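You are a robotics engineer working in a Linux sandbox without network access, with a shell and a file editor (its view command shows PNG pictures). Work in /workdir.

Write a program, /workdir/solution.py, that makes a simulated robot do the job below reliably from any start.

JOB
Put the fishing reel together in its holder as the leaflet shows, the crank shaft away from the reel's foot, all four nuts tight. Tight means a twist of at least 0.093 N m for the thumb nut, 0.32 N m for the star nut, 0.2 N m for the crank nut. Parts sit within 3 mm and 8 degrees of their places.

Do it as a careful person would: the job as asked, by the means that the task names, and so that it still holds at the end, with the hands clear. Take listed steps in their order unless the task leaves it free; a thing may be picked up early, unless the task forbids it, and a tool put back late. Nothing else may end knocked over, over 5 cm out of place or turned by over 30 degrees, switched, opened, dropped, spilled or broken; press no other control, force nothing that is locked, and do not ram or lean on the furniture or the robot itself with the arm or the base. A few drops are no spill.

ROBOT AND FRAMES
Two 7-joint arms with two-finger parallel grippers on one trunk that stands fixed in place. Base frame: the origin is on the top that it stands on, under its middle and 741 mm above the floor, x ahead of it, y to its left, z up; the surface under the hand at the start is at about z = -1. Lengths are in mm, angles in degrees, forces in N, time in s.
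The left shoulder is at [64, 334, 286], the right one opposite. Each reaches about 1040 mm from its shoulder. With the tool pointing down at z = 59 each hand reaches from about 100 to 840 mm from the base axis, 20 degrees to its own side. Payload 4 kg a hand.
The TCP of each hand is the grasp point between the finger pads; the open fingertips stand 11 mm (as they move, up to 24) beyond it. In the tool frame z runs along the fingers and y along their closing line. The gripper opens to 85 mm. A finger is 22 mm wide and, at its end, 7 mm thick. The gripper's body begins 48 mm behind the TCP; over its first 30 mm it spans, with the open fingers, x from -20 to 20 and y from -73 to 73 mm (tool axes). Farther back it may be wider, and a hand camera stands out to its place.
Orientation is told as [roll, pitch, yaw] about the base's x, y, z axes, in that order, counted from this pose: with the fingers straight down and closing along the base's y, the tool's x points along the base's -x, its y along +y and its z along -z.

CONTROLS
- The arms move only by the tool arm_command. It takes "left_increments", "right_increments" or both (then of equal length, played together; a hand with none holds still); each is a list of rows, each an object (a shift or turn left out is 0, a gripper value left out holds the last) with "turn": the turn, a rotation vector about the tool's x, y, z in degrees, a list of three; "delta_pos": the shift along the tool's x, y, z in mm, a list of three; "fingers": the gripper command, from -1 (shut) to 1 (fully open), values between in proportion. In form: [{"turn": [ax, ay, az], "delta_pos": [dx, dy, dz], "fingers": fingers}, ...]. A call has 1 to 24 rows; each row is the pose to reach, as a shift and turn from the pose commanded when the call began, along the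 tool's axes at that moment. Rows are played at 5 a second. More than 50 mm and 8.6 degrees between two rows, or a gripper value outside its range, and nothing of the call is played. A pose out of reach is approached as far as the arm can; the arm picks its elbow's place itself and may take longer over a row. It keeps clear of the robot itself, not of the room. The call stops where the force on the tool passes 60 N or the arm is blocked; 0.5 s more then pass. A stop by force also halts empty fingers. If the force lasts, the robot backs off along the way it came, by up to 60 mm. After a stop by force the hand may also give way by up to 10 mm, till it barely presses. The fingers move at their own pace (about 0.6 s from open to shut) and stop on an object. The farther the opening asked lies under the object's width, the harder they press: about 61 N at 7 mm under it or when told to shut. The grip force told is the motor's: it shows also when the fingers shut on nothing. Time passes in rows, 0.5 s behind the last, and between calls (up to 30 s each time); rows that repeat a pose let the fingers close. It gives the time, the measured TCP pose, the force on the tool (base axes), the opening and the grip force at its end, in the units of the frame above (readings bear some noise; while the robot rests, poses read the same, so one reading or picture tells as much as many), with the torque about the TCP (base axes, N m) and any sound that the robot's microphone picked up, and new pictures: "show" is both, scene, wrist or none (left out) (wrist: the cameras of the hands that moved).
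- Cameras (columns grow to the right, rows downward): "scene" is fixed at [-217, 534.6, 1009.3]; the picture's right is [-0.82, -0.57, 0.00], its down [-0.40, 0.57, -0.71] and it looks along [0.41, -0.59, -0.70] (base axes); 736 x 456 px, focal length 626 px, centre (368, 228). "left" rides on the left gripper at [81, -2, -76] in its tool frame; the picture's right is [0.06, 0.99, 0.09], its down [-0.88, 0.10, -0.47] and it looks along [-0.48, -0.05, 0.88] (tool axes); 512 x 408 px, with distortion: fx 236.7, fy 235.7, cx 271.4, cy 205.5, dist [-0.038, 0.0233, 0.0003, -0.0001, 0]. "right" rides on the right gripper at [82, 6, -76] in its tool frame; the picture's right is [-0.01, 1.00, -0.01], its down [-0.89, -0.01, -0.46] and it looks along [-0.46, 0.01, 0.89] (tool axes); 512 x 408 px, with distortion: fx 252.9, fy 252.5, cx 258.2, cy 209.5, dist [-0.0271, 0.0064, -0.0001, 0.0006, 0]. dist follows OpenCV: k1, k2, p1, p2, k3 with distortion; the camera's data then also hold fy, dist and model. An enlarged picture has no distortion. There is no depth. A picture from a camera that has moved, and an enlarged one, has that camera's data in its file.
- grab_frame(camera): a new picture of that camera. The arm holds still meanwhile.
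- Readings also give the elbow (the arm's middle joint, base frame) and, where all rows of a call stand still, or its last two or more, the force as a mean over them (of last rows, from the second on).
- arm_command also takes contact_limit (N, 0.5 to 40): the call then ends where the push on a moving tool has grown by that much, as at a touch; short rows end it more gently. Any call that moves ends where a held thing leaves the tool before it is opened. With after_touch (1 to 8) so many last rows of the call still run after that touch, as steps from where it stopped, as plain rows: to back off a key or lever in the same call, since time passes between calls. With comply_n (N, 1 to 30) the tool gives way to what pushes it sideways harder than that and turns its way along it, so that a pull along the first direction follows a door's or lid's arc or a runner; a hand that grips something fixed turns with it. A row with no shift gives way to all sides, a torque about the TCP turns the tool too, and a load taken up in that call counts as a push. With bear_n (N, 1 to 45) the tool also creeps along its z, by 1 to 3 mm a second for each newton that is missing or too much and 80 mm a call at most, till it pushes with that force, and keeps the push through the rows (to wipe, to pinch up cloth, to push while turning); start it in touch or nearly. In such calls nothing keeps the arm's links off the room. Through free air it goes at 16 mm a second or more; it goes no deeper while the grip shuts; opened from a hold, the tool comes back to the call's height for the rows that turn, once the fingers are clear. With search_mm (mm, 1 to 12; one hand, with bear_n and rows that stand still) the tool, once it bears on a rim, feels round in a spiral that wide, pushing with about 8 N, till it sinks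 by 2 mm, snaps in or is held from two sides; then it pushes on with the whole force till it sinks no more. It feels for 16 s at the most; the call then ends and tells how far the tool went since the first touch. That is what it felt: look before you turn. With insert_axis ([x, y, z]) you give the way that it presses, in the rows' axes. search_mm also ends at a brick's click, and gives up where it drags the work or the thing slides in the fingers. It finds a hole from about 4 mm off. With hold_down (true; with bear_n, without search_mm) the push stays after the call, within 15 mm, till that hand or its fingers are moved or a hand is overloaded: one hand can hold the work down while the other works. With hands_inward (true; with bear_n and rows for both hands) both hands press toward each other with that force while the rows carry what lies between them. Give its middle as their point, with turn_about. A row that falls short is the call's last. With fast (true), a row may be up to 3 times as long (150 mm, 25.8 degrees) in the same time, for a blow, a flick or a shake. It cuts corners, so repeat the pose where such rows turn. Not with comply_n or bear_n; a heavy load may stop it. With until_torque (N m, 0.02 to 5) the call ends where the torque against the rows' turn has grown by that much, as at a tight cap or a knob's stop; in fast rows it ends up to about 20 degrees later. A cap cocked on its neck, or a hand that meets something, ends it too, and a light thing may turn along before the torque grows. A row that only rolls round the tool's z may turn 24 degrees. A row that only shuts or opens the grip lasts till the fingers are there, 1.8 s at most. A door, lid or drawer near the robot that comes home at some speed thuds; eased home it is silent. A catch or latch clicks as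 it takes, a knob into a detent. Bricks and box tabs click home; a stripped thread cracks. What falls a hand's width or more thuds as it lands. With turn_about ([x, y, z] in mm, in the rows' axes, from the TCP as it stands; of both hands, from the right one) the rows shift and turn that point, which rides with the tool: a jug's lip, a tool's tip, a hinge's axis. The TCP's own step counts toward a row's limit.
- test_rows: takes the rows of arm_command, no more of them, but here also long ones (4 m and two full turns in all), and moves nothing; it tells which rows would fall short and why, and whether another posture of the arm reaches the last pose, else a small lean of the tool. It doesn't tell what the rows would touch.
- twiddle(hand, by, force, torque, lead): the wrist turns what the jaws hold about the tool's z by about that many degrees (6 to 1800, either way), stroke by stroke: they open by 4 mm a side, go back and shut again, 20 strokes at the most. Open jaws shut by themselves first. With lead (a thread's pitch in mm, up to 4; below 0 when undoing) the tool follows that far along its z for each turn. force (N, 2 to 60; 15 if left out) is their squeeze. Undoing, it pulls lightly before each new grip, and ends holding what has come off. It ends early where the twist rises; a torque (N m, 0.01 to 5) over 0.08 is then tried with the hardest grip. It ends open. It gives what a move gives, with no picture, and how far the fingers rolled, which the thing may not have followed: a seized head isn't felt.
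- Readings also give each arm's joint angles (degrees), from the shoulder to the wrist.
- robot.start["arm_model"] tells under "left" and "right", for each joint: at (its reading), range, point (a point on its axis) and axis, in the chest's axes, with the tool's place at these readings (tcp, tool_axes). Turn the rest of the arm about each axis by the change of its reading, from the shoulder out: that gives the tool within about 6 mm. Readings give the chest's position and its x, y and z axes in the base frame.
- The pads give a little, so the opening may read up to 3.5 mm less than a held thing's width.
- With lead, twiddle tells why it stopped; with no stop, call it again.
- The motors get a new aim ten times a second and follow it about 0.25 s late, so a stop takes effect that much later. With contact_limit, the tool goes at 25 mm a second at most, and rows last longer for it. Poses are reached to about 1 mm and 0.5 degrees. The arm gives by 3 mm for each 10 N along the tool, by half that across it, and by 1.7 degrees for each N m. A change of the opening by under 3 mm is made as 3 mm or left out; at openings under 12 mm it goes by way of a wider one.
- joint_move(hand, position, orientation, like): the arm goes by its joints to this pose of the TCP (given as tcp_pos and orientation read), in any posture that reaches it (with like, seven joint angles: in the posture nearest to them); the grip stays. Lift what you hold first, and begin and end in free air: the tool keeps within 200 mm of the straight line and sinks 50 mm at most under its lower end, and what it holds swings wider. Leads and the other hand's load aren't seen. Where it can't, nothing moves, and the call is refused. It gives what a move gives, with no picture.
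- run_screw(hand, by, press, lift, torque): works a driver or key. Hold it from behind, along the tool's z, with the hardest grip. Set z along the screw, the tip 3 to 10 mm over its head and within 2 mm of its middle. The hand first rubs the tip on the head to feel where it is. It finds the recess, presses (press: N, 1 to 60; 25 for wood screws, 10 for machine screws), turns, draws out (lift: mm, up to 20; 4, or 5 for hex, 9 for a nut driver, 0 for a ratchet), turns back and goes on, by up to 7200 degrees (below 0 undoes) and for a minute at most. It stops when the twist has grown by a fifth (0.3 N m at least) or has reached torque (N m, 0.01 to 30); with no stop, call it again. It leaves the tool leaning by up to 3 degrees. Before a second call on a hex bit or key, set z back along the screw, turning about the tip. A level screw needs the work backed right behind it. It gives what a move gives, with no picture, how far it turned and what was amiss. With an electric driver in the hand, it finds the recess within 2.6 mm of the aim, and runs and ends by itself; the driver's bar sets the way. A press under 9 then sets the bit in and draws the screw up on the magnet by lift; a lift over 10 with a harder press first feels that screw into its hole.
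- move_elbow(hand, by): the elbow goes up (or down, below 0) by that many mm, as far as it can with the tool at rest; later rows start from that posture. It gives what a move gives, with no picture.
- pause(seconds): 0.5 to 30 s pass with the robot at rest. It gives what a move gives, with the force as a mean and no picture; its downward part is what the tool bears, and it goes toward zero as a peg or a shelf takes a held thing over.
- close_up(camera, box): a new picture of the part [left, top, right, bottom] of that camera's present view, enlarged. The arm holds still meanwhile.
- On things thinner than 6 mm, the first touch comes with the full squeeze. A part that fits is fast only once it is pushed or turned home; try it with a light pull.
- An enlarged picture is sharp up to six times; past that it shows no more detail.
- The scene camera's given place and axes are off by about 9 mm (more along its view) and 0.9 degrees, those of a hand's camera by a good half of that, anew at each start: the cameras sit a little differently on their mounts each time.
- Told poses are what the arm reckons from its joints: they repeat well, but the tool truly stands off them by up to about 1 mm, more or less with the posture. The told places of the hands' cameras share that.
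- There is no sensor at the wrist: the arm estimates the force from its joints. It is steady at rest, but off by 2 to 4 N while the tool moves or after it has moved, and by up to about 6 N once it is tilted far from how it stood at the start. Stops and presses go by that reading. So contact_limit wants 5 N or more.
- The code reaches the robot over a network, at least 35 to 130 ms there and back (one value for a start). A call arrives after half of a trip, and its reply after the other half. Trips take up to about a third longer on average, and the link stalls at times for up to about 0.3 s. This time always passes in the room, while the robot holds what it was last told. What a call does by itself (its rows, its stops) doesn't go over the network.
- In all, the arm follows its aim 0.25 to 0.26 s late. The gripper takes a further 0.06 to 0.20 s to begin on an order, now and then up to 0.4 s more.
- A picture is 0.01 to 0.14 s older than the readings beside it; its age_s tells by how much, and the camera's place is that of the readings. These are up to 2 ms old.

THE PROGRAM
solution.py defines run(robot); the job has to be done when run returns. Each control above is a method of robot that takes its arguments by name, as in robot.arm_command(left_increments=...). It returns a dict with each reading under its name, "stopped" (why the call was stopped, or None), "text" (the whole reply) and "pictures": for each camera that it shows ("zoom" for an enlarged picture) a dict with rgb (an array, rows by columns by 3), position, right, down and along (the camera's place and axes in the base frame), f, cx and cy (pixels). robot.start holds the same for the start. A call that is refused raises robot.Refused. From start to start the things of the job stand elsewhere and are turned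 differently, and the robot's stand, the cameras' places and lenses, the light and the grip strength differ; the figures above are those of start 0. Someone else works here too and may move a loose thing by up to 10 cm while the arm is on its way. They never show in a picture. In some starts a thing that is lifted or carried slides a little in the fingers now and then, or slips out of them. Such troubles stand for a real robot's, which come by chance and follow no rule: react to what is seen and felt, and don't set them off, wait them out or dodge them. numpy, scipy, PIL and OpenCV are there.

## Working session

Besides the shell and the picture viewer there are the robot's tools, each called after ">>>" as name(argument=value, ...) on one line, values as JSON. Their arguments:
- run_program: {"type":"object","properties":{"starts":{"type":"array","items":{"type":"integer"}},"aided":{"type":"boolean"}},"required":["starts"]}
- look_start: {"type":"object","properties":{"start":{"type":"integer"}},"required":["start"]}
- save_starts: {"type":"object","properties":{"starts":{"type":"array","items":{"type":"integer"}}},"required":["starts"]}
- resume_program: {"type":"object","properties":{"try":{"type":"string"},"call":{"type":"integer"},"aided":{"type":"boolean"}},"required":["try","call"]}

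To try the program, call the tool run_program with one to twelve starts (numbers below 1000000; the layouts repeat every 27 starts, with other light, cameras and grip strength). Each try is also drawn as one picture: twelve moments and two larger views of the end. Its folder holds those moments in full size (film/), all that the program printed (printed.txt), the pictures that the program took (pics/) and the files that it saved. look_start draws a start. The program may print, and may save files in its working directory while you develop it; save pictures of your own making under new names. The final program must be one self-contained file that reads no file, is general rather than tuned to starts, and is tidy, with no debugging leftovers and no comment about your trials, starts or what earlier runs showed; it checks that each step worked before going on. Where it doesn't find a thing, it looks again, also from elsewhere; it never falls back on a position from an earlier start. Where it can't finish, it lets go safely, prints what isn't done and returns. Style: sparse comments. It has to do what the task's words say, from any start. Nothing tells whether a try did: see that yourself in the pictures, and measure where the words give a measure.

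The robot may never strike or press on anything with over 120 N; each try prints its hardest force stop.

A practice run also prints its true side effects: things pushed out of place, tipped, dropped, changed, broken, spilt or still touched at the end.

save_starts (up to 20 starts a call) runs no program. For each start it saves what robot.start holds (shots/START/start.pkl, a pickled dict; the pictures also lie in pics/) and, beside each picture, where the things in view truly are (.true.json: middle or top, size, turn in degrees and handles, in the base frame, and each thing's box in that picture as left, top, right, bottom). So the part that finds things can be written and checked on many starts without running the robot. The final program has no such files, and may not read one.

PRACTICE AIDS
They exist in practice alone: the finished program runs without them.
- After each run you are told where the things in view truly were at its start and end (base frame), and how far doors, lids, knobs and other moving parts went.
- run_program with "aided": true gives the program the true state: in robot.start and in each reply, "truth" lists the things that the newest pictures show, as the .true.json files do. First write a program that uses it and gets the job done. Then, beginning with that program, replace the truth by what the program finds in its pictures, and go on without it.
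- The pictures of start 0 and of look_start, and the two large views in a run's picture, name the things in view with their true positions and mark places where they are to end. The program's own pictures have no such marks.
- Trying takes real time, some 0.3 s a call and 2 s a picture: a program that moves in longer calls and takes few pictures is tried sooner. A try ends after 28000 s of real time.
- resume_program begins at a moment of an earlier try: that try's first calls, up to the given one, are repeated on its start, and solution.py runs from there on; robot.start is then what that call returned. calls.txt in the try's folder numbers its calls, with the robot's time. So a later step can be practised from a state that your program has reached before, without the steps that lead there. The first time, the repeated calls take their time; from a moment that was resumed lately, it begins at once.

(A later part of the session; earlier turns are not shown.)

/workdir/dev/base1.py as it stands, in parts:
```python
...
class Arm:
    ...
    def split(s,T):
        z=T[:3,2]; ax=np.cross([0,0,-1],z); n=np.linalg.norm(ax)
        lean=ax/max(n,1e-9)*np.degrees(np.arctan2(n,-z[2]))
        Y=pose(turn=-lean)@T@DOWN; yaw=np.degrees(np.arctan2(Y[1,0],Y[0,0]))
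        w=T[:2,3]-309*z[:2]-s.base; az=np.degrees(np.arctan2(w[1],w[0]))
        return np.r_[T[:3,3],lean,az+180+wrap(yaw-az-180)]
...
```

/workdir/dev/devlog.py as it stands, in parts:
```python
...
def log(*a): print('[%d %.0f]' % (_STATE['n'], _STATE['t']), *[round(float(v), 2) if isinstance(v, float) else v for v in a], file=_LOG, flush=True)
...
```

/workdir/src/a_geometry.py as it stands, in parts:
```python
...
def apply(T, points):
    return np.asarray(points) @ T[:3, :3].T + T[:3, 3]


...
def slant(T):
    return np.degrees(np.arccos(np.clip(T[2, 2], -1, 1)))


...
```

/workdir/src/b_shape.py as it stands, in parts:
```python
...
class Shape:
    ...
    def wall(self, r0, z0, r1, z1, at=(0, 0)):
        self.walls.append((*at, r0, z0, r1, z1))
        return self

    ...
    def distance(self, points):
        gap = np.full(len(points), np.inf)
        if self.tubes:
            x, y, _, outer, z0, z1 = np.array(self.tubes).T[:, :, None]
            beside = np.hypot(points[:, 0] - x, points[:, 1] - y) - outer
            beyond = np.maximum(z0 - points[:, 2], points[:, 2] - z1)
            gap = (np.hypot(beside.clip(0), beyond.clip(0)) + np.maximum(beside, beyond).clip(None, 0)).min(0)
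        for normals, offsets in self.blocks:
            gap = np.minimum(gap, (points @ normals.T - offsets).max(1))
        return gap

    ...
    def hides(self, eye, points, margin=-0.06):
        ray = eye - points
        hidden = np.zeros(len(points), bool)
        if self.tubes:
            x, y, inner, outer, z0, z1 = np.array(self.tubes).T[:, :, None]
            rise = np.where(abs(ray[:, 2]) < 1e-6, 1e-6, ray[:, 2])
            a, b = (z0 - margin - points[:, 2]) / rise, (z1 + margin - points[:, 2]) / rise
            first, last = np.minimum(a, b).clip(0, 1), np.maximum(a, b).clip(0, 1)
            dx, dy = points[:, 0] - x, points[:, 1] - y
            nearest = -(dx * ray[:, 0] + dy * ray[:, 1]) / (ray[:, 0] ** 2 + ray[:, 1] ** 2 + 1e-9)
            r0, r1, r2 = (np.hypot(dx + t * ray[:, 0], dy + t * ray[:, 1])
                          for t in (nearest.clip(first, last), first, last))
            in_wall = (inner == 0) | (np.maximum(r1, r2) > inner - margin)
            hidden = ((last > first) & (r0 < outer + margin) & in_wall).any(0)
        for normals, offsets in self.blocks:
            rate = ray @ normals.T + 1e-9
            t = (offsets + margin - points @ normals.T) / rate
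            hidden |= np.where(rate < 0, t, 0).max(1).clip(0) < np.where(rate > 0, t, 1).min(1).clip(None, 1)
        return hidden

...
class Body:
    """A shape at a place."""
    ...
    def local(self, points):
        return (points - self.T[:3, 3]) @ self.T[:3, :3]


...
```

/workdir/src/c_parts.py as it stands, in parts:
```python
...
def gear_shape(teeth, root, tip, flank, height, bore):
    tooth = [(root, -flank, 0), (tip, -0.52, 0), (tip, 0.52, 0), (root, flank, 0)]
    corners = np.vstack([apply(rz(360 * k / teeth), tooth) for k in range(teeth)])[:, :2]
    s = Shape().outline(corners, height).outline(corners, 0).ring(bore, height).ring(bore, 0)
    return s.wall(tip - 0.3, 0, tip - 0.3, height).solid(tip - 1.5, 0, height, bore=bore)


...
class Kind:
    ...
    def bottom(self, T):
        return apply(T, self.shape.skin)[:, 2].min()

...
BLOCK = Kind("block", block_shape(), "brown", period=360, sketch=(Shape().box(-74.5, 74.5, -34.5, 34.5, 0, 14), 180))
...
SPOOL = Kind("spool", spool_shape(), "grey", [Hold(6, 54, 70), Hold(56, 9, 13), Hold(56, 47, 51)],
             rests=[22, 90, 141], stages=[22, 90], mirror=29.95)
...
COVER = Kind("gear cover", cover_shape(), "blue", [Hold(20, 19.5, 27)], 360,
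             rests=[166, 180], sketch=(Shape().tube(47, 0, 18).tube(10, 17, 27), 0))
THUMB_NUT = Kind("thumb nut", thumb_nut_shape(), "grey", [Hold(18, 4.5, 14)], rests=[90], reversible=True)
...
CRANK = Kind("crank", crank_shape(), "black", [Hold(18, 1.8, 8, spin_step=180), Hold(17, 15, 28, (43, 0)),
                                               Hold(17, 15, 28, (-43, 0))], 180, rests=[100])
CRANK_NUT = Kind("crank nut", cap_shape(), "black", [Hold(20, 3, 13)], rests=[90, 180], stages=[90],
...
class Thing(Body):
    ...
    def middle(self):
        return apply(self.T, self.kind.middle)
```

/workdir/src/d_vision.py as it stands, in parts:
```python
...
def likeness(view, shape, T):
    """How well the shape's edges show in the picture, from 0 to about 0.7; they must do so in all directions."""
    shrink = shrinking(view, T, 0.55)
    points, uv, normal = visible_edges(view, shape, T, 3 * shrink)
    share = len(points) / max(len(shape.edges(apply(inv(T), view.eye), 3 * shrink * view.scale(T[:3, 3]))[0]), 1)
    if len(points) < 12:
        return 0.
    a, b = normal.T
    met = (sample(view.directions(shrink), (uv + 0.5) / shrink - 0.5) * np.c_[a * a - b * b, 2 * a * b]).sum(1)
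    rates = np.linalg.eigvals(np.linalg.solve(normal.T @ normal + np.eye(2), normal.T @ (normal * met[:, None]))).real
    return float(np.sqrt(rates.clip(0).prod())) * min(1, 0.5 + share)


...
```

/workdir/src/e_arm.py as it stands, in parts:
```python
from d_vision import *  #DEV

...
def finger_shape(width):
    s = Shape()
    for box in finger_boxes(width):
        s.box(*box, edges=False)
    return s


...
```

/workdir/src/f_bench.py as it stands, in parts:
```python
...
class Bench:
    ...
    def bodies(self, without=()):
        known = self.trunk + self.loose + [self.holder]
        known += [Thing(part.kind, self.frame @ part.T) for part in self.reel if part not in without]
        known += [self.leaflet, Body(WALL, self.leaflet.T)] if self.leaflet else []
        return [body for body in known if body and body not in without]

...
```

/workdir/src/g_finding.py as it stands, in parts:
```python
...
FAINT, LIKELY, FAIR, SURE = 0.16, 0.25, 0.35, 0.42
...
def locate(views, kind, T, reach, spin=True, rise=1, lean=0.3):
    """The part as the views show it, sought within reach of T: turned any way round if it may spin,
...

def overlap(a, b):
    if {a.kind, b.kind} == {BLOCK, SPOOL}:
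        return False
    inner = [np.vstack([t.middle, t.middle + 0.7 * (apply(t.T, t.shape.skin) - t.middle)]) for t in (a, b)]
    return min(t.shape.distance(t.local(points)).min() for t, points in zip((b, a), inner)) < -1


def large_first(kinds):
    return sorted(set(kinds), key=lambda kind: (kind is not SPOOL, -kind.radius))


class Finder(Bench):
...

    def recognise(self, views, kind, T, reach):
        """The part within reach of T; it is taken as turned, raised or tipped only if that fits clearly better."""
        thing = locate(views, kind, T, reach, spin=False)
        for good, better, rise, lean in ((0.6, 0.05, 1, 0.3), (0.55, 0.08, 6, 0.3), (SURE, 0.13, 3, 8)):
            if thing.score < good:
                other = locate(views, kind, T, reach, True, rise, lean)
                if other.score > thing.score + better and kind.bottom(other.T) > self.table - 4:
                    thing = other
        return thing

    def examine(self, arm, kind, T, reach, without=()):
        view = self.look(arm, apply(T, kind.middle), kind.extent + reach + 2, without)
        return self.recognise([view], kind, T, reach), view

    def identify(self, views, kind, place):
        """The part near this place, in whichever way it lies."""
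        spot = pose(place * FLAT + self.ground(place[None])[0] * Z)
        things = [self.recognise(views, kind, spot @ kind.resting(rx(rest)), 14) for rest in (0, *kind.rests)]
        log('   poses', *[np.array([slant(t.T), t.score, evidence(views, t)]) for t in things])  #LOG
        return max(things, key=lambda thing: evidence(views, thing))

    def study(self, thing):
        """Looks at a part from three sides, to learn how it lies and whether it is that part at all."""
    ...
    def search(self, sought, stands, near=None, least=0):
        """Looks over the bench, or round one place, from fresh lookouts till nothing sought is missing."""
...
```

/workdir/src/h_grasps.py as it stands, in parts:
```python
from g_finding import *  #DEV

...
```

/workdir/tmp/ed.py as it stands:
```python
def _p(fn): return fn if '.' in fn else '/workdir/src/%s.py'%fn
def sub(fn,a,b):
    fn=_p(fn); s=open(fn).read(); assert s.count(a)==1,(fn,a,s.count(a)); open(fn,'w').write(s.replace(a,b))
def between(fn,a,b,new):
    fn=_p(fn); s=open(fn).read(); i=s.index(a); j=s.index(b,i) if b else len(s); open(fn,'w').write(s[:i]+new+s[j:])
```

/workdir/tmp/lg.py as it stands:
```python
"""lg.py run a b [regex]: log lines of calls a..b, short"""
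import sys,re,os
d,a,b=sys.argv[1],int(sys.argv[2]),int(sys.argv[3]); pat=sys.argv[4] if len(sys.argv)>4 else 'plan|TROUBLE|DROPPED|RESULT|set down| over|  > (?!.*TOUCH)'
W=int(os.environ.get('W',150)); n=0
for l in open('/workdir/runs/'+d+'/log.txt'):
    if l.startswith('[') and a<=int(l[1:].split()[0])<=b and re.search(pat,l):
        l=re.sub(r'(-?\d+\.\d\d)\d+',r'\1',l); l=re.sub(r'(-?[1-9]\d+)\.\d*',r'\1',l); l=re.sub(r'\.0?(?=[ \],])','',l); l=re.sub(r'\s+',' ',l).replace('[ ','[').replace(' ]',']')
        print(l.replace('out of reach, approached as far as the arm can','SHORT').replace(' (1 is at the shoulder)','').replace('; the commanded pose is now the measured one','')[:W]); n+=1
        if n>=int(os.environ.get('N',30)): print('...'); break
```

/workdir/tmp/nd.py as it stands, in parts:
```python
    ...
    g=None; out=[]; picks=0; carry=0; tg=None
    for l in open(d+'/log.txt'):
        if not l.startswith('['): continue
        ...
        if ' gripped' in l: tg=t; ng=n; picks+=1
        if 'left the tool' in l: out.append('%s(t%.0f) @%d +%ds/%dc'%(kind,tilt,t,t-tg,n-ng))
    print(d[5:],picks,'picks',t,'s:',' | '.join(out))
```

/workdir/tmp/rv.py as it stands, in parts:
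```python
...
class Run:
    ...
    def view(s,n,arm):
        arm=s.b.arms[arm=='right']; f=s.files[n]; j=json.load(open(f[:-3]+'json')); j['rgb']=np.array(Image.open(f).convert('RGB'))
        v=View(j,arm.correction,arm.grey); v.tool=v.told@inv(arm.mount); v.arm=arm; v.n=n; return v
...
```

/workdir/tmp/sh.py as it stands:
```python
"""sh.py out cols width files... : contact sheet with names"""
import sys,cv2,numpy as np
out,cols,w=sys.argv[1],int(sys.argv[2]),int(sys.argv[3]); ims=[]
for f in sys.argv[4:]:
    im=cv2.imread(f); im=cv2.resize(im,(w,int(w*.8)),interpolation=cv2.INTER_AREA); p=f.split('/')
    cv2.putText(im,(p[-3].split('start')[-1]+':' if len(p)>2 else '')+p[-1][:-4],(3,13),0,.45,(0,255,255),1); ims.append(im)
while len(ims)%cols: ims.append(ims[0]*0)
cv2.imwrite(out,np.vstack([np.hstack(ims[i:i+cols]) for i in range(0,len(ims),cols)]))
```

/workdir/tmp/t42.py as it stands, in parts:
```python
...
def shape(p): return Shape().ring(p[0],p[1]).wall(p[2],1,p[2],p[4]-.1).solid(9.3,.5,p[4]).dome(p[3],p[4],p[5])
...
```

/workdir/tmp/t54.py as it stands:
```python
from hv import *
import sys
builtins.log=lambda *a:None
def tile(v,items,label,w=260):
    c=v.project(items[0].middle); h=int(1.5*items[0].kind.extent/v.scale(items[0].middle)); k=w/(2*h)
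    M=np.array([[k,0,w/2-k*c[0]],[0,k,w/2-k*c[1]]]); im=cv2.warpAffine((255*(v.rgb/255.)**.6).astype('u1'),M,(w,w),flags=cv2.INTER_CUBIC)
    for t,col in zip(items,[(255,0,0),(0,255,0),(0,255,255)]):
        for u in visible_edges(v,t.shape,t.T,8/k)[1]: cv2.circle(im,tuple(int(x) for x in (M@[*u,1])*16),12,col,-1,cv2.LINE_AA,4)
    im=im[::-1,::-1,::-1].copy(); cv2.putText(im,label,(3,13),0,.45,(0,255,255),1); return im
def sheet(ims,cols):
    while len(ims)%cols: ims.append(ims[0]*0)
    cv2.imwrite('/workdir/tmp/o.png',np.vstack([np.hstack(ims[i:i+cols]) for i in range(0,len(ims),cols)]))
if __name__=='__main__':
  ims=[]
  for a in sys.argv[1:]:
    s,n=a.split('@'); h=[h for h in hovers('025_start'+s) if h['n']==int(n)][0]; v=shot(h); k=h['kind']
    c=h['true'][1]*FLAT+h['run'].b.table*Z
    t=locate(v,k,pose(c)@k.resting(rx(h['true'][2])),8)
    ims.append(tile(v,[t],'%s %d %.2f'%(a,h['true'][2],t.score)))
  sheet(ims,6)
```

```bash
cd /workdir; W=140 N=40 python3 tmp/lg.py 026_start42 200 900 'DROPPED|STEP|TROUBLE|UNSEEN|studied|TRUE spacer'
```

```text
[284 266] STEP 0 pillar 
[309 300] TRUE spacer pillar [254 -256 142] yaw -92 tilt 0 was [] 
[310 302] TRUE spacer pillar [299 -292 144] yaw -92 tilt 0 was [[254, -256, 142]] 
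[319 310] TRUE spacer pillar [298 -293 57] yaw -92 tilt 0 was [[254, -256, 142], [299, -292, 144]] 
[326 322] STEP 1 pillar 
[359 364] TRUE spacer pillar [385 -347 143] yaw -18 tilt 0 was [[299, -292, 144]] 
[360 366] TRUE spacer pillar [347 -356 144] yaw -34 tilt 0 was [[299, -292, 144], [385, -347, 143]] 
[362 368] TRUE spacer pillar [401 -386 5] yaw -150 tilt 93 was [[460, -320, 32]] 
[363 369] TRUE spacer pillar [502 -328 4] yaw -151 tilt 90 was [[460, -320, 32]] 
[364 369] DROPPED pillar [([-8, 205, -10], 90), ([-39, 1, 41], 0), ([-63, -105, 5], 0)] [31 22 154] 
[365 372] TROUBLE let slip 
[488 478] studied pillar 20 0.41 -> 0.09 0.39 [298 -293 53] | true [-0.7 -0.5 0.5] yaw -0 tilt 0 
[488 478] STEP 1 pillar 
[519 523] TRUE spacer pillar [197 -273 176] yaw -118 tilt 1 was [[254, -256, 142], [299, -292, 144]] 
[521 526] TRUE spacer pillar [207 -251 192] yaw -128 tilt 2 was [[254, -256, 142], [197, -273, 176]] 
[522 527] TRUE spacer pillar [346 -217 207] yaw 106 tilt 2 was [[299, -292, 144]] 
[523 535] TRUE spacer pillar [439 -166 225] yaw 104 tilt 3 was [[346, -217, 207]] 
[524 536] TRUE spacer pillar [416 -193 120] yaw 108 tilt 2 was [] 
[525 538] TRUE spacer pillar [409 -200 94] yaw 109 tilt 1 was [[416, -193, 120]] 
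[526 539] TRUE spacer pillar [397 -213 43] yaw 111 tilt 0 was [[416, -193, 120], [409, -200, 94]] 
[529 541] TRUE spacer pillar [397 -213 22] yaw 111 tilt 0 was [[409, -200, 94], [397, -213, 43]] 
[531 546] TRUE spacer pillar [397 -213 18] yaw 111 tilt 0 was [[397, -213, 43], [397, -213, 22]] 
[566 596] TRUE spacer pillar [318 -354 143] yaw 36 tilt 0 was [[385, -347, 143], [347, -356, 144]] 
[576 606] TRUE spacer pillar [297 -371 57] yaw 21 tilt 0 was [[347, -356, 144], [318, -354, 143]] 
[583 619] STEP 2 pillar 
[612 656] TRUE spacer pillar [330 -263 143] yaw -153 tilt 0 was [[346, -217, 207], [318, -354, 143]] 
[615 663] TRUE spacer pillar [323 -268 34] yaw -151 tilt 0 was [[297, -371, 57], [330, -263, 143]] 
[617 664] DROPPED pillar [([-6, 205, -10], 90), ([-64, 25, 21], 0), ([40, 0, 41], 0)] [-54 18 154] 
[618 666] TROUBLE let slip 
[657 716] studied pillar 0.05 0.65 -> 0.07 0.65 [323 -267 33] | true [-0.5 -0.2 0.7] yaw 0 tilt 0 
[657 716] STEP 2 pillar 
[687 758] TRUE spacer pillar [292 -301 143] yaw -137 tilt 0 was [[318, -354, 143], [330, -263, 143]] 
[688 760] TRUE spacer pillar [258 -331 143] yaw -122 tilt 0 was [[330, -263, 143], [292, -301, 143]] 
[692 762] TRUE spacer pillar [259 -332 75] yaw -122 tilt 0 was [[292, -301, 143], [258, -331, 143]] 
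[700 773] TRUE spacer pillar [258 -332 54] yaw -122 tilt 0 was [[258, -331, 143], [259, -332, 75]] 
[704 778] STEP 3 spool 
[741 835] TRUE spacer pillar [295 -369 54] yaw 33 tilt 0 was [[259, -332, 75], [258, -332, 54]] 
[743 836] DROPPED spool [([-528, -174, 14], 90)] [-29 21 188] 
[744 839] TROUBLE let slip 
```

```bash
cd /workdir; cat > tmp/st.py <<'E'
"""st.py run [a b]: one line per step"""
import sys,re
d=sys.argv[1]; a,b=(map(int,sys.argv[2:4]) if len(sys.argv)>2 else (0,1e9)); cur=None; line=''; t0=0; out=[]
def num(s): return ','.join(str(round(float(x))) for x in re.findall(r'-?\d+\.?\d*',s))
for l in open('/workdir/runs/'+d+'/log.txt'):
    if not l.startswith('['): continue
    n,t=map(int,l[1:l.index(']')].split()); s=l[l.index(']')+1:].strip()
    if not a<=n<=b: continue
    if s.startswith(('STEP','END')) and s!=cur:
        if cur and re.search('DROP|!|slip|UNSEEN|retry|study',line): out.append('%s@%d %ds:%s'%(cur[5:],n0,t-t0,line))
        cur,line,t0,n0=s,'',t,n
    elif s.startswith('DROPPED'):
        c=re.findall(r'\(\[([^\]]*)\], (\d+)\)',s); line+=' DROP'+''.join('(%s;%s)'%(num(p),q) for p,q in c)
    elif s.startswith('plan'):
        m=re.search(r'plan (.).*slant (\S+).*tilt (\S+) later (\S+).*cost (\S+)',s); line+=' %s%d'%(m[1].upper(),round(float(m[2])))+('>%d'%abs(float(m[4])) if 'relay' in s else '')+('c%d'%float(m[5]) if float(m[5])>20 else '')
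    elif s.startswith('studied'):
        m=re.search(r'(\S+) -> (\S+) (\S+) \[',s); t_=re.search(r'true \[([^\]]*)\].*tilt (\d+)',s)
        ok=t_ and max(abs(float(x)) for x in t_[1].split())<12
        line+=' study(%s>%s %d%s)'%(m[1][1:],m[3][1:],float(m[2]),'=%s'%t_[2] if ok else 'x')
    elif s.startswith('stand'): line+='^'
    elif 'left the tool' in s: line+=' slip'
    elif s.startswith('TROUBLE') and 'let slip' not in s: line+=' !'+'_'.join(s.split()[-3:])
    elif s.startswith(('UNSEEN','RETRY')): line+=' '+s.replace('RETRY ','retry')
    elif s.startswith('hover') and float(s.split()[1])<.25: line+='-lost'
print(d,'\n'.join(out))
E
for s in 33 61 63 37 39 40 42; do python3 tmp/st.py 026_start$s; done
```

```text
026_start33 0 pillar@223 136s: L0 DROP(-162,-143,5;0)(-49,-61,6;90)(-337,124,4;0)^ study(.58>.57 89=90) L0
1 pillar@324 111s: L0 DROP(-15,-41,41;0)(-49,-61,7;90)(-39,0,41;0)^ study(.67>.58 0=0) L0
4 bridge plate@521 303s: R0 DROP(-151,-178,-3;138)^ study(.71>.69 139=139) L140>42^ study(.75>.69 0=0) L0 retry21.28
5 small gear@703 212s: R0 DROP(64,2,7;0)^ study(.58>.6 0=0) R0>0 L0
6 large gear@849 222s: R0 DROP(184,-3,-11;0)^ study(.55>.53 0=0) R0>0 L0
7 drag collar@994 216s: L0 L0 DROP(-231,-54,-5;110)^ study(.69>.58 109=110) L109>30^ study(.59>.61 0=0) R0
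8 gear cover@1153 42s: !where_it_is !where_it_is !where_it_is !where_it_is !where_it_is
026_start61 0 pillar@218 163s: L0 DROP(-38,97,4;0)(97,127,4;0)(2,-161,5;0)^ study(.66>.71 0=0) L0
4 bridge plate@533 62s: L0 retry21.19
7 drag collar@691 330s: R0>0 L0 DROP(-339,-19,-6;0)^^^^^^ study(.6>.63 0=0) L0>0 L0
8 gear cover@945 46s: !where_it_is !where_it_is !where_it_is !where_it_is !where_it_is
026_start63 1 pillar@233 118s: L0 DROP(53,87,4;0)(-15,100,-10;90)(-39,0,40;0)^ study(.64>.69 90=90) L0
4 bridge plate@433 250s: L0 DROP(-122,-37,26;13)^^^ study(.37>.68 13=13) R14
9 thumb nut@766 265s: R0 DROP(-83,182,-8;0)(-176,-65,-9;0)^ study(.5>.56 0=0) R0
10 thumb nut@931 365s: R0 DROP(39,207,-7;90)(-39,1,91;0)^ study(.51>.42 89=90)^^ R90>0 L0
11 star nut@1175 222s: L0 slip !not_come_up^ study(.56>.59 0=0) L0
12 crank@1316 141s: L0 DROP(119,-88,1;0)^ study(.54>.58 0=0) L0
13 crank nut@1416 296s:^ study(.47>.56 0=0) R0>0 L0
026_start37 4 bridge plate@353 75s: R0 retry22.2
5 small gear@410 1368s: R0 DROP(92,-3,-9;90)^^^^^ study(.3>.04 90x)^^^^^^ study(.32>.34 89=90)^^^^^^ study(.42>.04 0x)^^^^^^ study(.35>.06 90x)^^^^^^ study(.35>.36 90=90) R90>90c34 slip !on_its_way^^^ study(.39>.04 90x)^^ study(.3>.0 90x)^^^^^^ study(.41>.12 90=90)^^^^^^ study(.37>.02 89x)^^^^^^ study(.37>.19 89x)^^^^^^ study(.37>.39 90=90) L90>0 L0
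9 thumb nut@2064 284s: L0 DROP(-143,-16,-9;0)(-54,-47,7;0)^ study(.57>.6 0=0) L0
10 thumb nut@2240 373s: R0>0 R0 DROP(-39,0,91;0)(50,32,7;0)^ study(.48>.53 0=0) R0>0 R0
11 star nut@2475 326s: R0>0 slip !on_its_way^ study(.52>.58 0=0) R0>0 L0
12 crank@2665 135s: R0 slip !not_come_up^ study(.58>.59 0=0) R0
026_start39 1 pillar@248 158s: R0 DROP(-75,88,5;0)(157,95,-10;90)(-39,0,41;0)^ study(.48>.53 89=90) L0
2 pillar@357 181s: R90>0 R0 DROP(39,0,41;0)(97,-25,5;180)(-39,0,41;0)^ study(.7>.71 0=180) R0
3 spool@488 129s: L0 !spool_has_moved^ study(.66>.6 21=22) L22
6 large gear@667 113s: L0 DROP(-19,131,142;0)^ study(.7>.59 0x) L0
7 drag collar@752 295s: L0 DROP(-116,140,-5;110)^^^^^^ study(.64>.62 109=110) L109>30^ study(.55>.56 0=0) R0
9 thumb nut@1029 425s: L0 DROP(40,50,8;180)(-150,-227,-8;0)^^^ study(.36>.25 0x)^^ study(.27>.12 90x) R0>0 R0
10 thumb nut@1306 313s:^^ study(.46>.67 0=180) L0>0 R0
13 crank nut@1664 1206s: R0 DROP(457,-2233,-729;71)^^^^^ study(.29>.13 89x)^^^^^^ study(.32>.18 0x)^^^^^^ study(.28>.13 89x)^^^^^^ study(.41>.33 0x)^^^^^^ !where_it_is^^^^^^ study(.37>.2 0x)^^^^^^ study(.32>.17 90x) !nut_was_found^^^^^^ study(.36>.36 0x) !where_it_is !where_it_is
026_start40 1 pillar@240 122s: L0 DROP(-72,57,5;91)(-335,63,3;0)(-39,0,39;0)^ study(.64>.58 89=91) L0
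2 pillar@332 392s: L90>0 R0 DROP(98,11,-10;90)(38,0,40;0)(-40,0,40;0)^ study(.56>.6 90=90) L0>0 L90>90c41^ study(.56>.47 90=90) R90>0 R0
3 spool@600 105s: R0 DROP(120,129,17;21)^ study(.67>.63 21=21) R21
5 small gear@719 236s: L0 !gear_has_moved^ study(.64>.61 0=0) R0>0 R0 DROP(-125,51,-11;0)^ study(.48>.62 0=0) R0
8 gear cover@1009 119s: L0 DROP(77,-121,6;10)^ study(.7>.65 168=10) !where_it_is !where_it_is !where_it_is !where_it_is
026_start42 1 pillar@326 297s: R0 R0 DROP(-8,205,-10;90)(-39,1,41;0)(-63,-105,5;0)^^^^^ study(.41>.39 0=0) L0>0 R0
2 pillar@583 159s: L0 DROP(-6,205,-10;90)(-64,25,21;0)(40,0,41;0)^ study(.65>.65 0=0) L0
3 spool@704 987s: R1 DROP(-528,-174,14;90)^^^^^^^^^^ study(.48>.53 89=90) L90>89c54 !on_its_way^ study(.52>.52 90=90) L90>90c57 !on_its_way^^ study(.48>.52 89=90) L90>89c61 !on_its_way^ study(.52>.51 90=90) L90>90c65 !on_its_way^^ study(.5>.51 89=90) L90>89c70^ study(.51>.48 89=90) L90>0^ study(.56>.63 0=0) R0 slip !on_its_way^ study(.65>.61 0=0) R0
4 bridge plate@1414 74s: R0 retry21.33 retry20.97 retry21.9
5 small gear@1483 135s: R0>0 R0 DROP(169,58,-9;180)^ study(.55>.6 0=180) R0
8 gear cover@1717 142s: R0 slip !on_its_way^ study(.61>.58 0=0) R0
9 thumb nut@1818 522s: R0 DROP(-16,159,-8;0)(-40,117,-8;180)^ study(.52>.57 0=180) study(.45>.55 0=0) R0
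10 thumb nut@2174 277s: R0 DROP(-38,0,89;0)(-8,137,-8;0)^ study(.46>.06 0x)^ study(.48>.51 0=0) R0
11 star nut@2353 441s: L0 retry22.55 retry22.41 retry22.5 retry22.47 retry22.2 retry22.64 retry22.86 retry22.67 retry22.56 retry22.76 retry22.9 retry22.89 !not_go_on L0 retry22.56 retry22.9 retry23.02 retry22.64 retry22.8 retry23.18 retry22.9
12 crank@2711 1896s: R0 !crank_has_moved^ study(.51>.56 0=0) R0 DROP(153,-6,-9;91)^ study(.46>.3 98=91)^^^^^^^^^^^^^^^ study(.55>.44 91=91) R91>91c27^^^ study(.49>.24 99=91)^^^^^^^^^^^^^^^^^^^^ study(.35>.23 100=91)^^^^^^ !crank_was_found^^^^^^ study(.37>.29 98=91)^^^^^^ R99>0 R0 retry17.45 retry17.28 retry17.5 retry17.3 retry17.14 retry17.57 retry17.54 retry17.07 retry17.49 retry17.55 retry17.35 retry17.4 !not_go_on R0 retry17.82 retry17.53 retry17.66 retry17.53 retry17.53 retry17.78 retry17.92 retry17.45 retry17.63 retry17.81 retry17.89 retry17.72 !not_go_on R0 retry17.33 retry17.47 retry17.42 retry17.43 retry17.03 retry17.36 retry17.2 retry17.23 UNSEEN^^^^^^^^^^^^^^^^^
13 crank nut@4863 992s: R0 retry2.2 retry2.0 retry2.21 UNSEEN^ study(.45>.29 0x)^^ study(.46>.05 0x)^ study(.48>.15 124x)^ study(.49>.05 90x) !in_its_place^^^ study(.45>.24 0=120)^^^^ study(.49>.02 180x) !nut_was_found^ study(.44>.2 0=120)^ study(.5>.02 179x) !nut_was_found^ study(.48>.05 0x)^^^^^^ study(.41>.21 0=120) !nut_was_found^^ study(.46>.13 0x)^^^ study(.44>.24 0=120) !nut_was_found
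```

```bash
cd /workdir; grep -c RETRY runs/02[23]_*/log.txt | tr '\n' ' '; W=200 N=12 python3 tmp/lg.py 026_start61 533 590 'aimed|down|  >|reel'; grep "studied small gear" runs/026_start37/log.txt | cut -c1-70 | grep "\[ 3[67]"; grep "studied crank " runs/026_start42/log.txt | cut -c1-70 | head -6; grep -h "TRUE double crank" runs/025*/log.txt | grep -o "tilt [0-9]*" | sort | uniq -c | tr '\n' ' '
```

```text
runs/022_start1/log.txt:1 runs/022_start14/log.txt:0 runs/022_start3/log.txt:11 runs/022_start4/log.txt:0 runs/022_start5/log.txt:0 runs/022_start7/log.txt:0 runs/023_start0/log.txt:0 runs/023_start15/log.txt:0 runs/023_start19/log.txt:0 runs/023_start2/log.txt:0 runs/023_start23/log.txt:1 runs/023_start24/log.txt:0 runs/023_start25/log.txt:0 runs/023_start7/log.txt:12 [556 768] reel [0.19 0.03 -0.05 0 -0 0.11] 0.68 | true [0.1 -1.1 1.2] yaw 0 tilt 0 
[559 770] reel [-0.2 0.13 -0.01 0 -0 0.2] 0.69 | true [0.3 -1.2 1.2] yaw -0 tilt 0 
[560 771] aimed [0.7 -0.41 99 -0.13 -0.12 -0.09] 
[562 776] > stopped in row 6 (left hand): TOUCH 
[563 776] down 21 sag 0.48 [0.18 0.06 82 0.17 0.19 -0.09] [0.4 2.3 -1.7] 
[566 778] reel [-0.14 -0.07 -0.03 0 -0 0.2] 0.73 | true [0.4 -1.2 1.3] yaw -0 tilt 0 
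[569 779] reel [0.16 -0.15 -0.02 0 0 -0.04] 0.73 | true [0.3 -1 1.3] yaw -0 tilt 0 
[570 781] aimed [-0.06 0.15 99 0.17 0.08 0.24] 
[573 789] > stopped in row 10 (left hand): TOUCH 
[574 789] down 0.14 sag 0.48 [0.18 -0.29 61 0.17 0.18 0.24] [-0.1 1.5 -0.2] 
[578 794] reel [0.27 0.24 -0.01 0 -0 -0.09] 0.52 | true [0 -1.3 1.3] yaw -0 tilt 0 
[2765 3612]   studied crank 0.03 0.51 -> 0.23 0.56 [ 316.07 -652.41   
[2820 3680]   studied crank 92.31 0.46 -> 98.61 0.3 [ 281.83 -485.44  
[3142 3938]   studied crank 92.27 0.55 -> 91.33 0.44 [ 282.   -485.45 
[3219 4028]   studied crank 92.77 0.49 -> 99.54 0.24 [ 356.6  -634.02 
[3670 4398]   studied crank 91.43 0.35 -> 100.19 0.23 [ 355.68 -628.5 
[3950 4619]   studied crank 99.94 0.37 -> 98.63 0.29 [ 356.93 -633.13 
     21 tilt 0       7 tilt 1       1 tilt 11       1 tilt 13       1 tilt 17       3 tilt 20       1 tilt 21       1 tilt 23       1 tilt 25       1 tilt 32       1 tilt 33       2 tilt 38       1 tilt 4       1 tilt 52       1 tilt 70       5 tilt 91       4 tilt 92 
```

```bash
cd /workdir; for s in 022_start1 022_start3 023_start23; do python3 tmp/st.py $s; done; python3 tmp/sh.py tmp/o.png 6 260 $(ls runs/026_start37/snaps/*study*small* | sed -n '4,6p;13,15p;22,24p;31,33p') $(ls runs/026_start42/snaps/{2820,3142}*study*)
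```

```text
022_start1 4 bridge plate@390 88s: L0>0 L0 retry21.31
022_start3 9 thumb nut@587 172s: R0 !nut_has_moved R0
13 crank nut@948 302s: L0 retry4.45 retry4.32 retry5.36 retry4.5 retry5.1 retry4.84 retry4.68 retry6.42 retry3.34 retry4.58 retry4.19
023_start23 4 bridge plate@395 68s: L0 retry20.66
```

View /workdir/tmp/o.png

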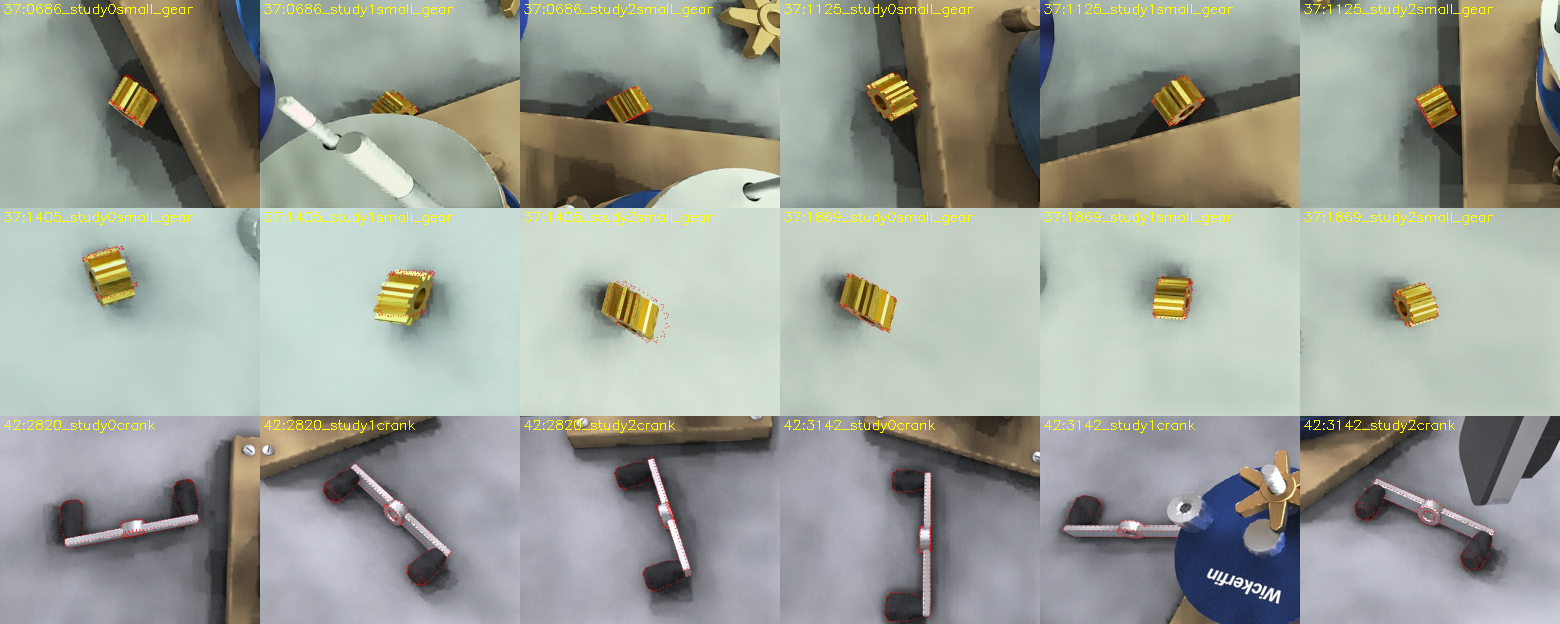

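```bash
cd /workdir/tmp && cat > sv.py <<'E'
"""studies of a run: views, kind, true middle, tilt"""
from t54 import *
def studies(run,name=None):
    r=Run(run); out=[]; calls=list(r.calls)
    for l in r.lines:
        m=re.search(r'\[(\d+) \d+\] +studied ([a-z ]+) \S+ \S+ -> (\S+) (\S+) \[([^\]]*)\](?: \| true \[([^\]]*)\].*tilt (\d+))?',l)
        if m and name in (None,m[2]):
            n=int(m[1]); i=calls.index(n); mid=np.array(m[5].split(),float); d=np.array(m[6].split(),float) if m[6] else np.ones(3)*99
            out.append(dict(run=r,name=run[9:],n=n,ns=calls[i-2:i+1],kind=KINDS[m[2]],middle=mid,true=mid+d if norm(d)<14 else None,tilt=m[7] and int(m[7]),score=float(m[4])))
    return out
def views_of(h):
    r=h['run']; b=r.at(h['n']); b.loose=[t for t in b.loose if t.kind is not h['kind']]; vs=[]
    for n in h['ns']:
        v=r.view(n,'right' if 'right' in r.calls[n] else 'left'); v.screens=[Body(finger_shape(85),v.tool)]+b.bodies(); vs.append(v)
    return b,vs
E
cat > t60.py <<'E'
from sv import *
builtins.log=lambda *a:None
ims=[]
for a in sys.argv[1:]:
  run,name=a.split(':')
  for h in studies('026_start'+run,name):
    b,vs=views_of(h); t=b.identify(vs,h['kind'],h['middle'])
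    print(h['n'],h['score'],'-> %.2f'%t.score,round(slant(t.T)),(h['tilt'],(t.middle-h['true']).round(1).tolist()) if h['true'] is not None else 'x',end=' | ')
    if h['true'] is not None: ims+=[tile(v,[t],str(v.n),170) for v in vs]
  print()
sheet(ims,9)
E
head -3 ../runs/026_start37/calls.txt | cut -c1-100; grep close_up ../runs/026_start37/calls.txt | head -2 | cut -c1-150
python3 - <<'E'
from ed import *
sub('c_parts','''    return s.wall(tip - 0.3, 0, tip - 0.3, height).solid''','''    s.lines += [((*c, 0), (*c, height)) for c in corners if norm(c) > tip - 0.5]
    return s.solid''')
sub('c_parts','180, rests=[100])','180, rests=[91.5])')
sub('c_parts','''             rests=[166, 180], sketch=''','''             sketch=''')
sub('b_shape','''            x, y, _, outer, z0, z1 = np.array(self.tubes).T[:, :, None]
            beside = np.hypot(points[:, 0] - x, points[:, 1] - y) - outer
''','''            x, y, inner, outer, z0, z1 = np.array(self.tubes).T[:, :, None]
            r = np.hypot(points[:, 0] - x, points[:, 1] - y)
            beside = np.maximum(r - outer, np.where(inner > 15, inner, -np.inf) - r)
''')
sub('d_vision','min(1, 0.5 + share)','min(1, 0.5 + share, 3 * share)')
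sub('c_parts','''        return apply(self.T, self.kind.middle)
''','''        return apply(self.T, self.kind.middle)

    def sunk_in(self, bodies):
        """The share of the part that lies well inside any of the bodies."""
        core = np.vstack([self.middle, self.middle + 0.7 * (apply(self.T, self.shape.skin) - self.middle)])
        return np.any([body.shape.distance(body.local(core)) < -1 for body in bodies], axis=0).mean()
''')
between('g_finding','def overlap(','def large_first(','''def overlap(a, b):
    return {a.kind, b.kind} != {BLOCK, SPOOL} and a.sunk_in([b]) + b.sunk_in([a]) > 0


''')
between('g_finding','    def recognise(','    def examine(','''    def recognise(self, views, kind, T, reach):
        """The part within reach of T; it is taken as turned, raised or tipped only if that fits clearly better."""
        thing = Thing(kind, T, 0)
        for good, better, freedom in ((1, 0, (False, 1, 0.3)), (0.6, 0.05, (True, 1, 0.3)),
                                      (0.55, 0.08, (True, 6, 0.3)), (SURE, 0.13, (True, 3, 8))):
            if thing.score < good:
                other = locate(views, kind, T, reach, *freedom)
                possible = kind.bottom(other.T) > self.table - 4 and other.sunk_in(self.bodies(self.loose)) < 0.2
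                if possible and other.score > thing.score + better:
                    thing = other
        return thing

''')
E
```

```text
1 0.1 s grab_frame
2 0.2 s grab_frame
3 1.5 s arm_command
4 1.6 s close_up
5 1.8 s close_up
```

```bash
cd /workdir/tmp && python3 - <<'E'
from ed import *
sub('sv.py',"v=r.view(n,'right' if 'right' in r.calls[n] else 'left')","v=max((r.view(n,a) for a in ('left','right')),key=lambda v:slant(v.tool))")
E
python3 t60.py "37:small gear" "42:crank" "35:pillar" "42:pillar" "40:gear cover" "40:small gear" "39:large gear" "39:thumb nut"
```

```text
532 0.04 -> 0.04 90 x | 686 0.34 -> 0.37 90 (90, [-0.1, 0.6, -1.4]) | 831 0.04 -> 0.03 90 x | 983 0.06 -> 0.05 90 x | 1125 0.36 -> 0.50 90 (90, [0.4, 0.0, -0.7]) | 1212 0.04 -> 0.02 90 x | 1255 0.0 -> 0.00 0 x | 1405 0.12 -> 0.05 90 (90, [0.0, 1.1, 0.2]) | 1565 0.02 -> 0.05 90 x | 1712 0.19 -> 0.08 90 x | 1869 0.39 -> 0.50 90 (90, [1.0, 0.1, -0.8]) | 
2765 0.56 -> 0.56 0 (0, [1.1, -0.4, -0.8]) | 2820 0.3 -> 0.42 92 (91, [0.8, -0.5, -0.3]) | 3142 0.44 -> 0.44 91 (91, [1.0, -0.4, -0.2]) | 3219 0.24 -> 0.40 91 (91, [0.7, -0.9, 0.1]) | 3670 0.23 -> 0.45 92 (91, [0.9, -0.2, 0.3]) | 3950 0.29 -> 0.40 91 (91, [0.7, -0.5, 0.5]) | 
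232 0.38 -> 0.00 0 x | 356 0.13 -> 0.13 90 x | 412 0.62 -> 0.62 0 (0, [-0.4, -0.5, 0.3]) | 425 0.1 -> 0.15 90 x | 
488 0.39 -> 0.01 90 (0, [11.6, -7.7, -16.0]) | 657 0.65 -> 0.65 0 (0, [0.5, 0.2, -0.7]) | 
1080 0.65 -> 0.63 11 (10, [1.4, 1.3, -0.7]) | 
771 0.61 -> 0.54 0 (0, [0.4, 0.6, 0.4]) | 860 0.62 -> 0.56 0 (0, [1.3, 1.8, 0.2]) | 
716 0.59 -> 0.53 0 x | 
1113 0.25 -> 0.20 116 x | 1163 0.12 -> 0.09 90 x | 1365 0.67 -> 0.60 0 (180, [0.4, -0.8, -1.0]) | 
```

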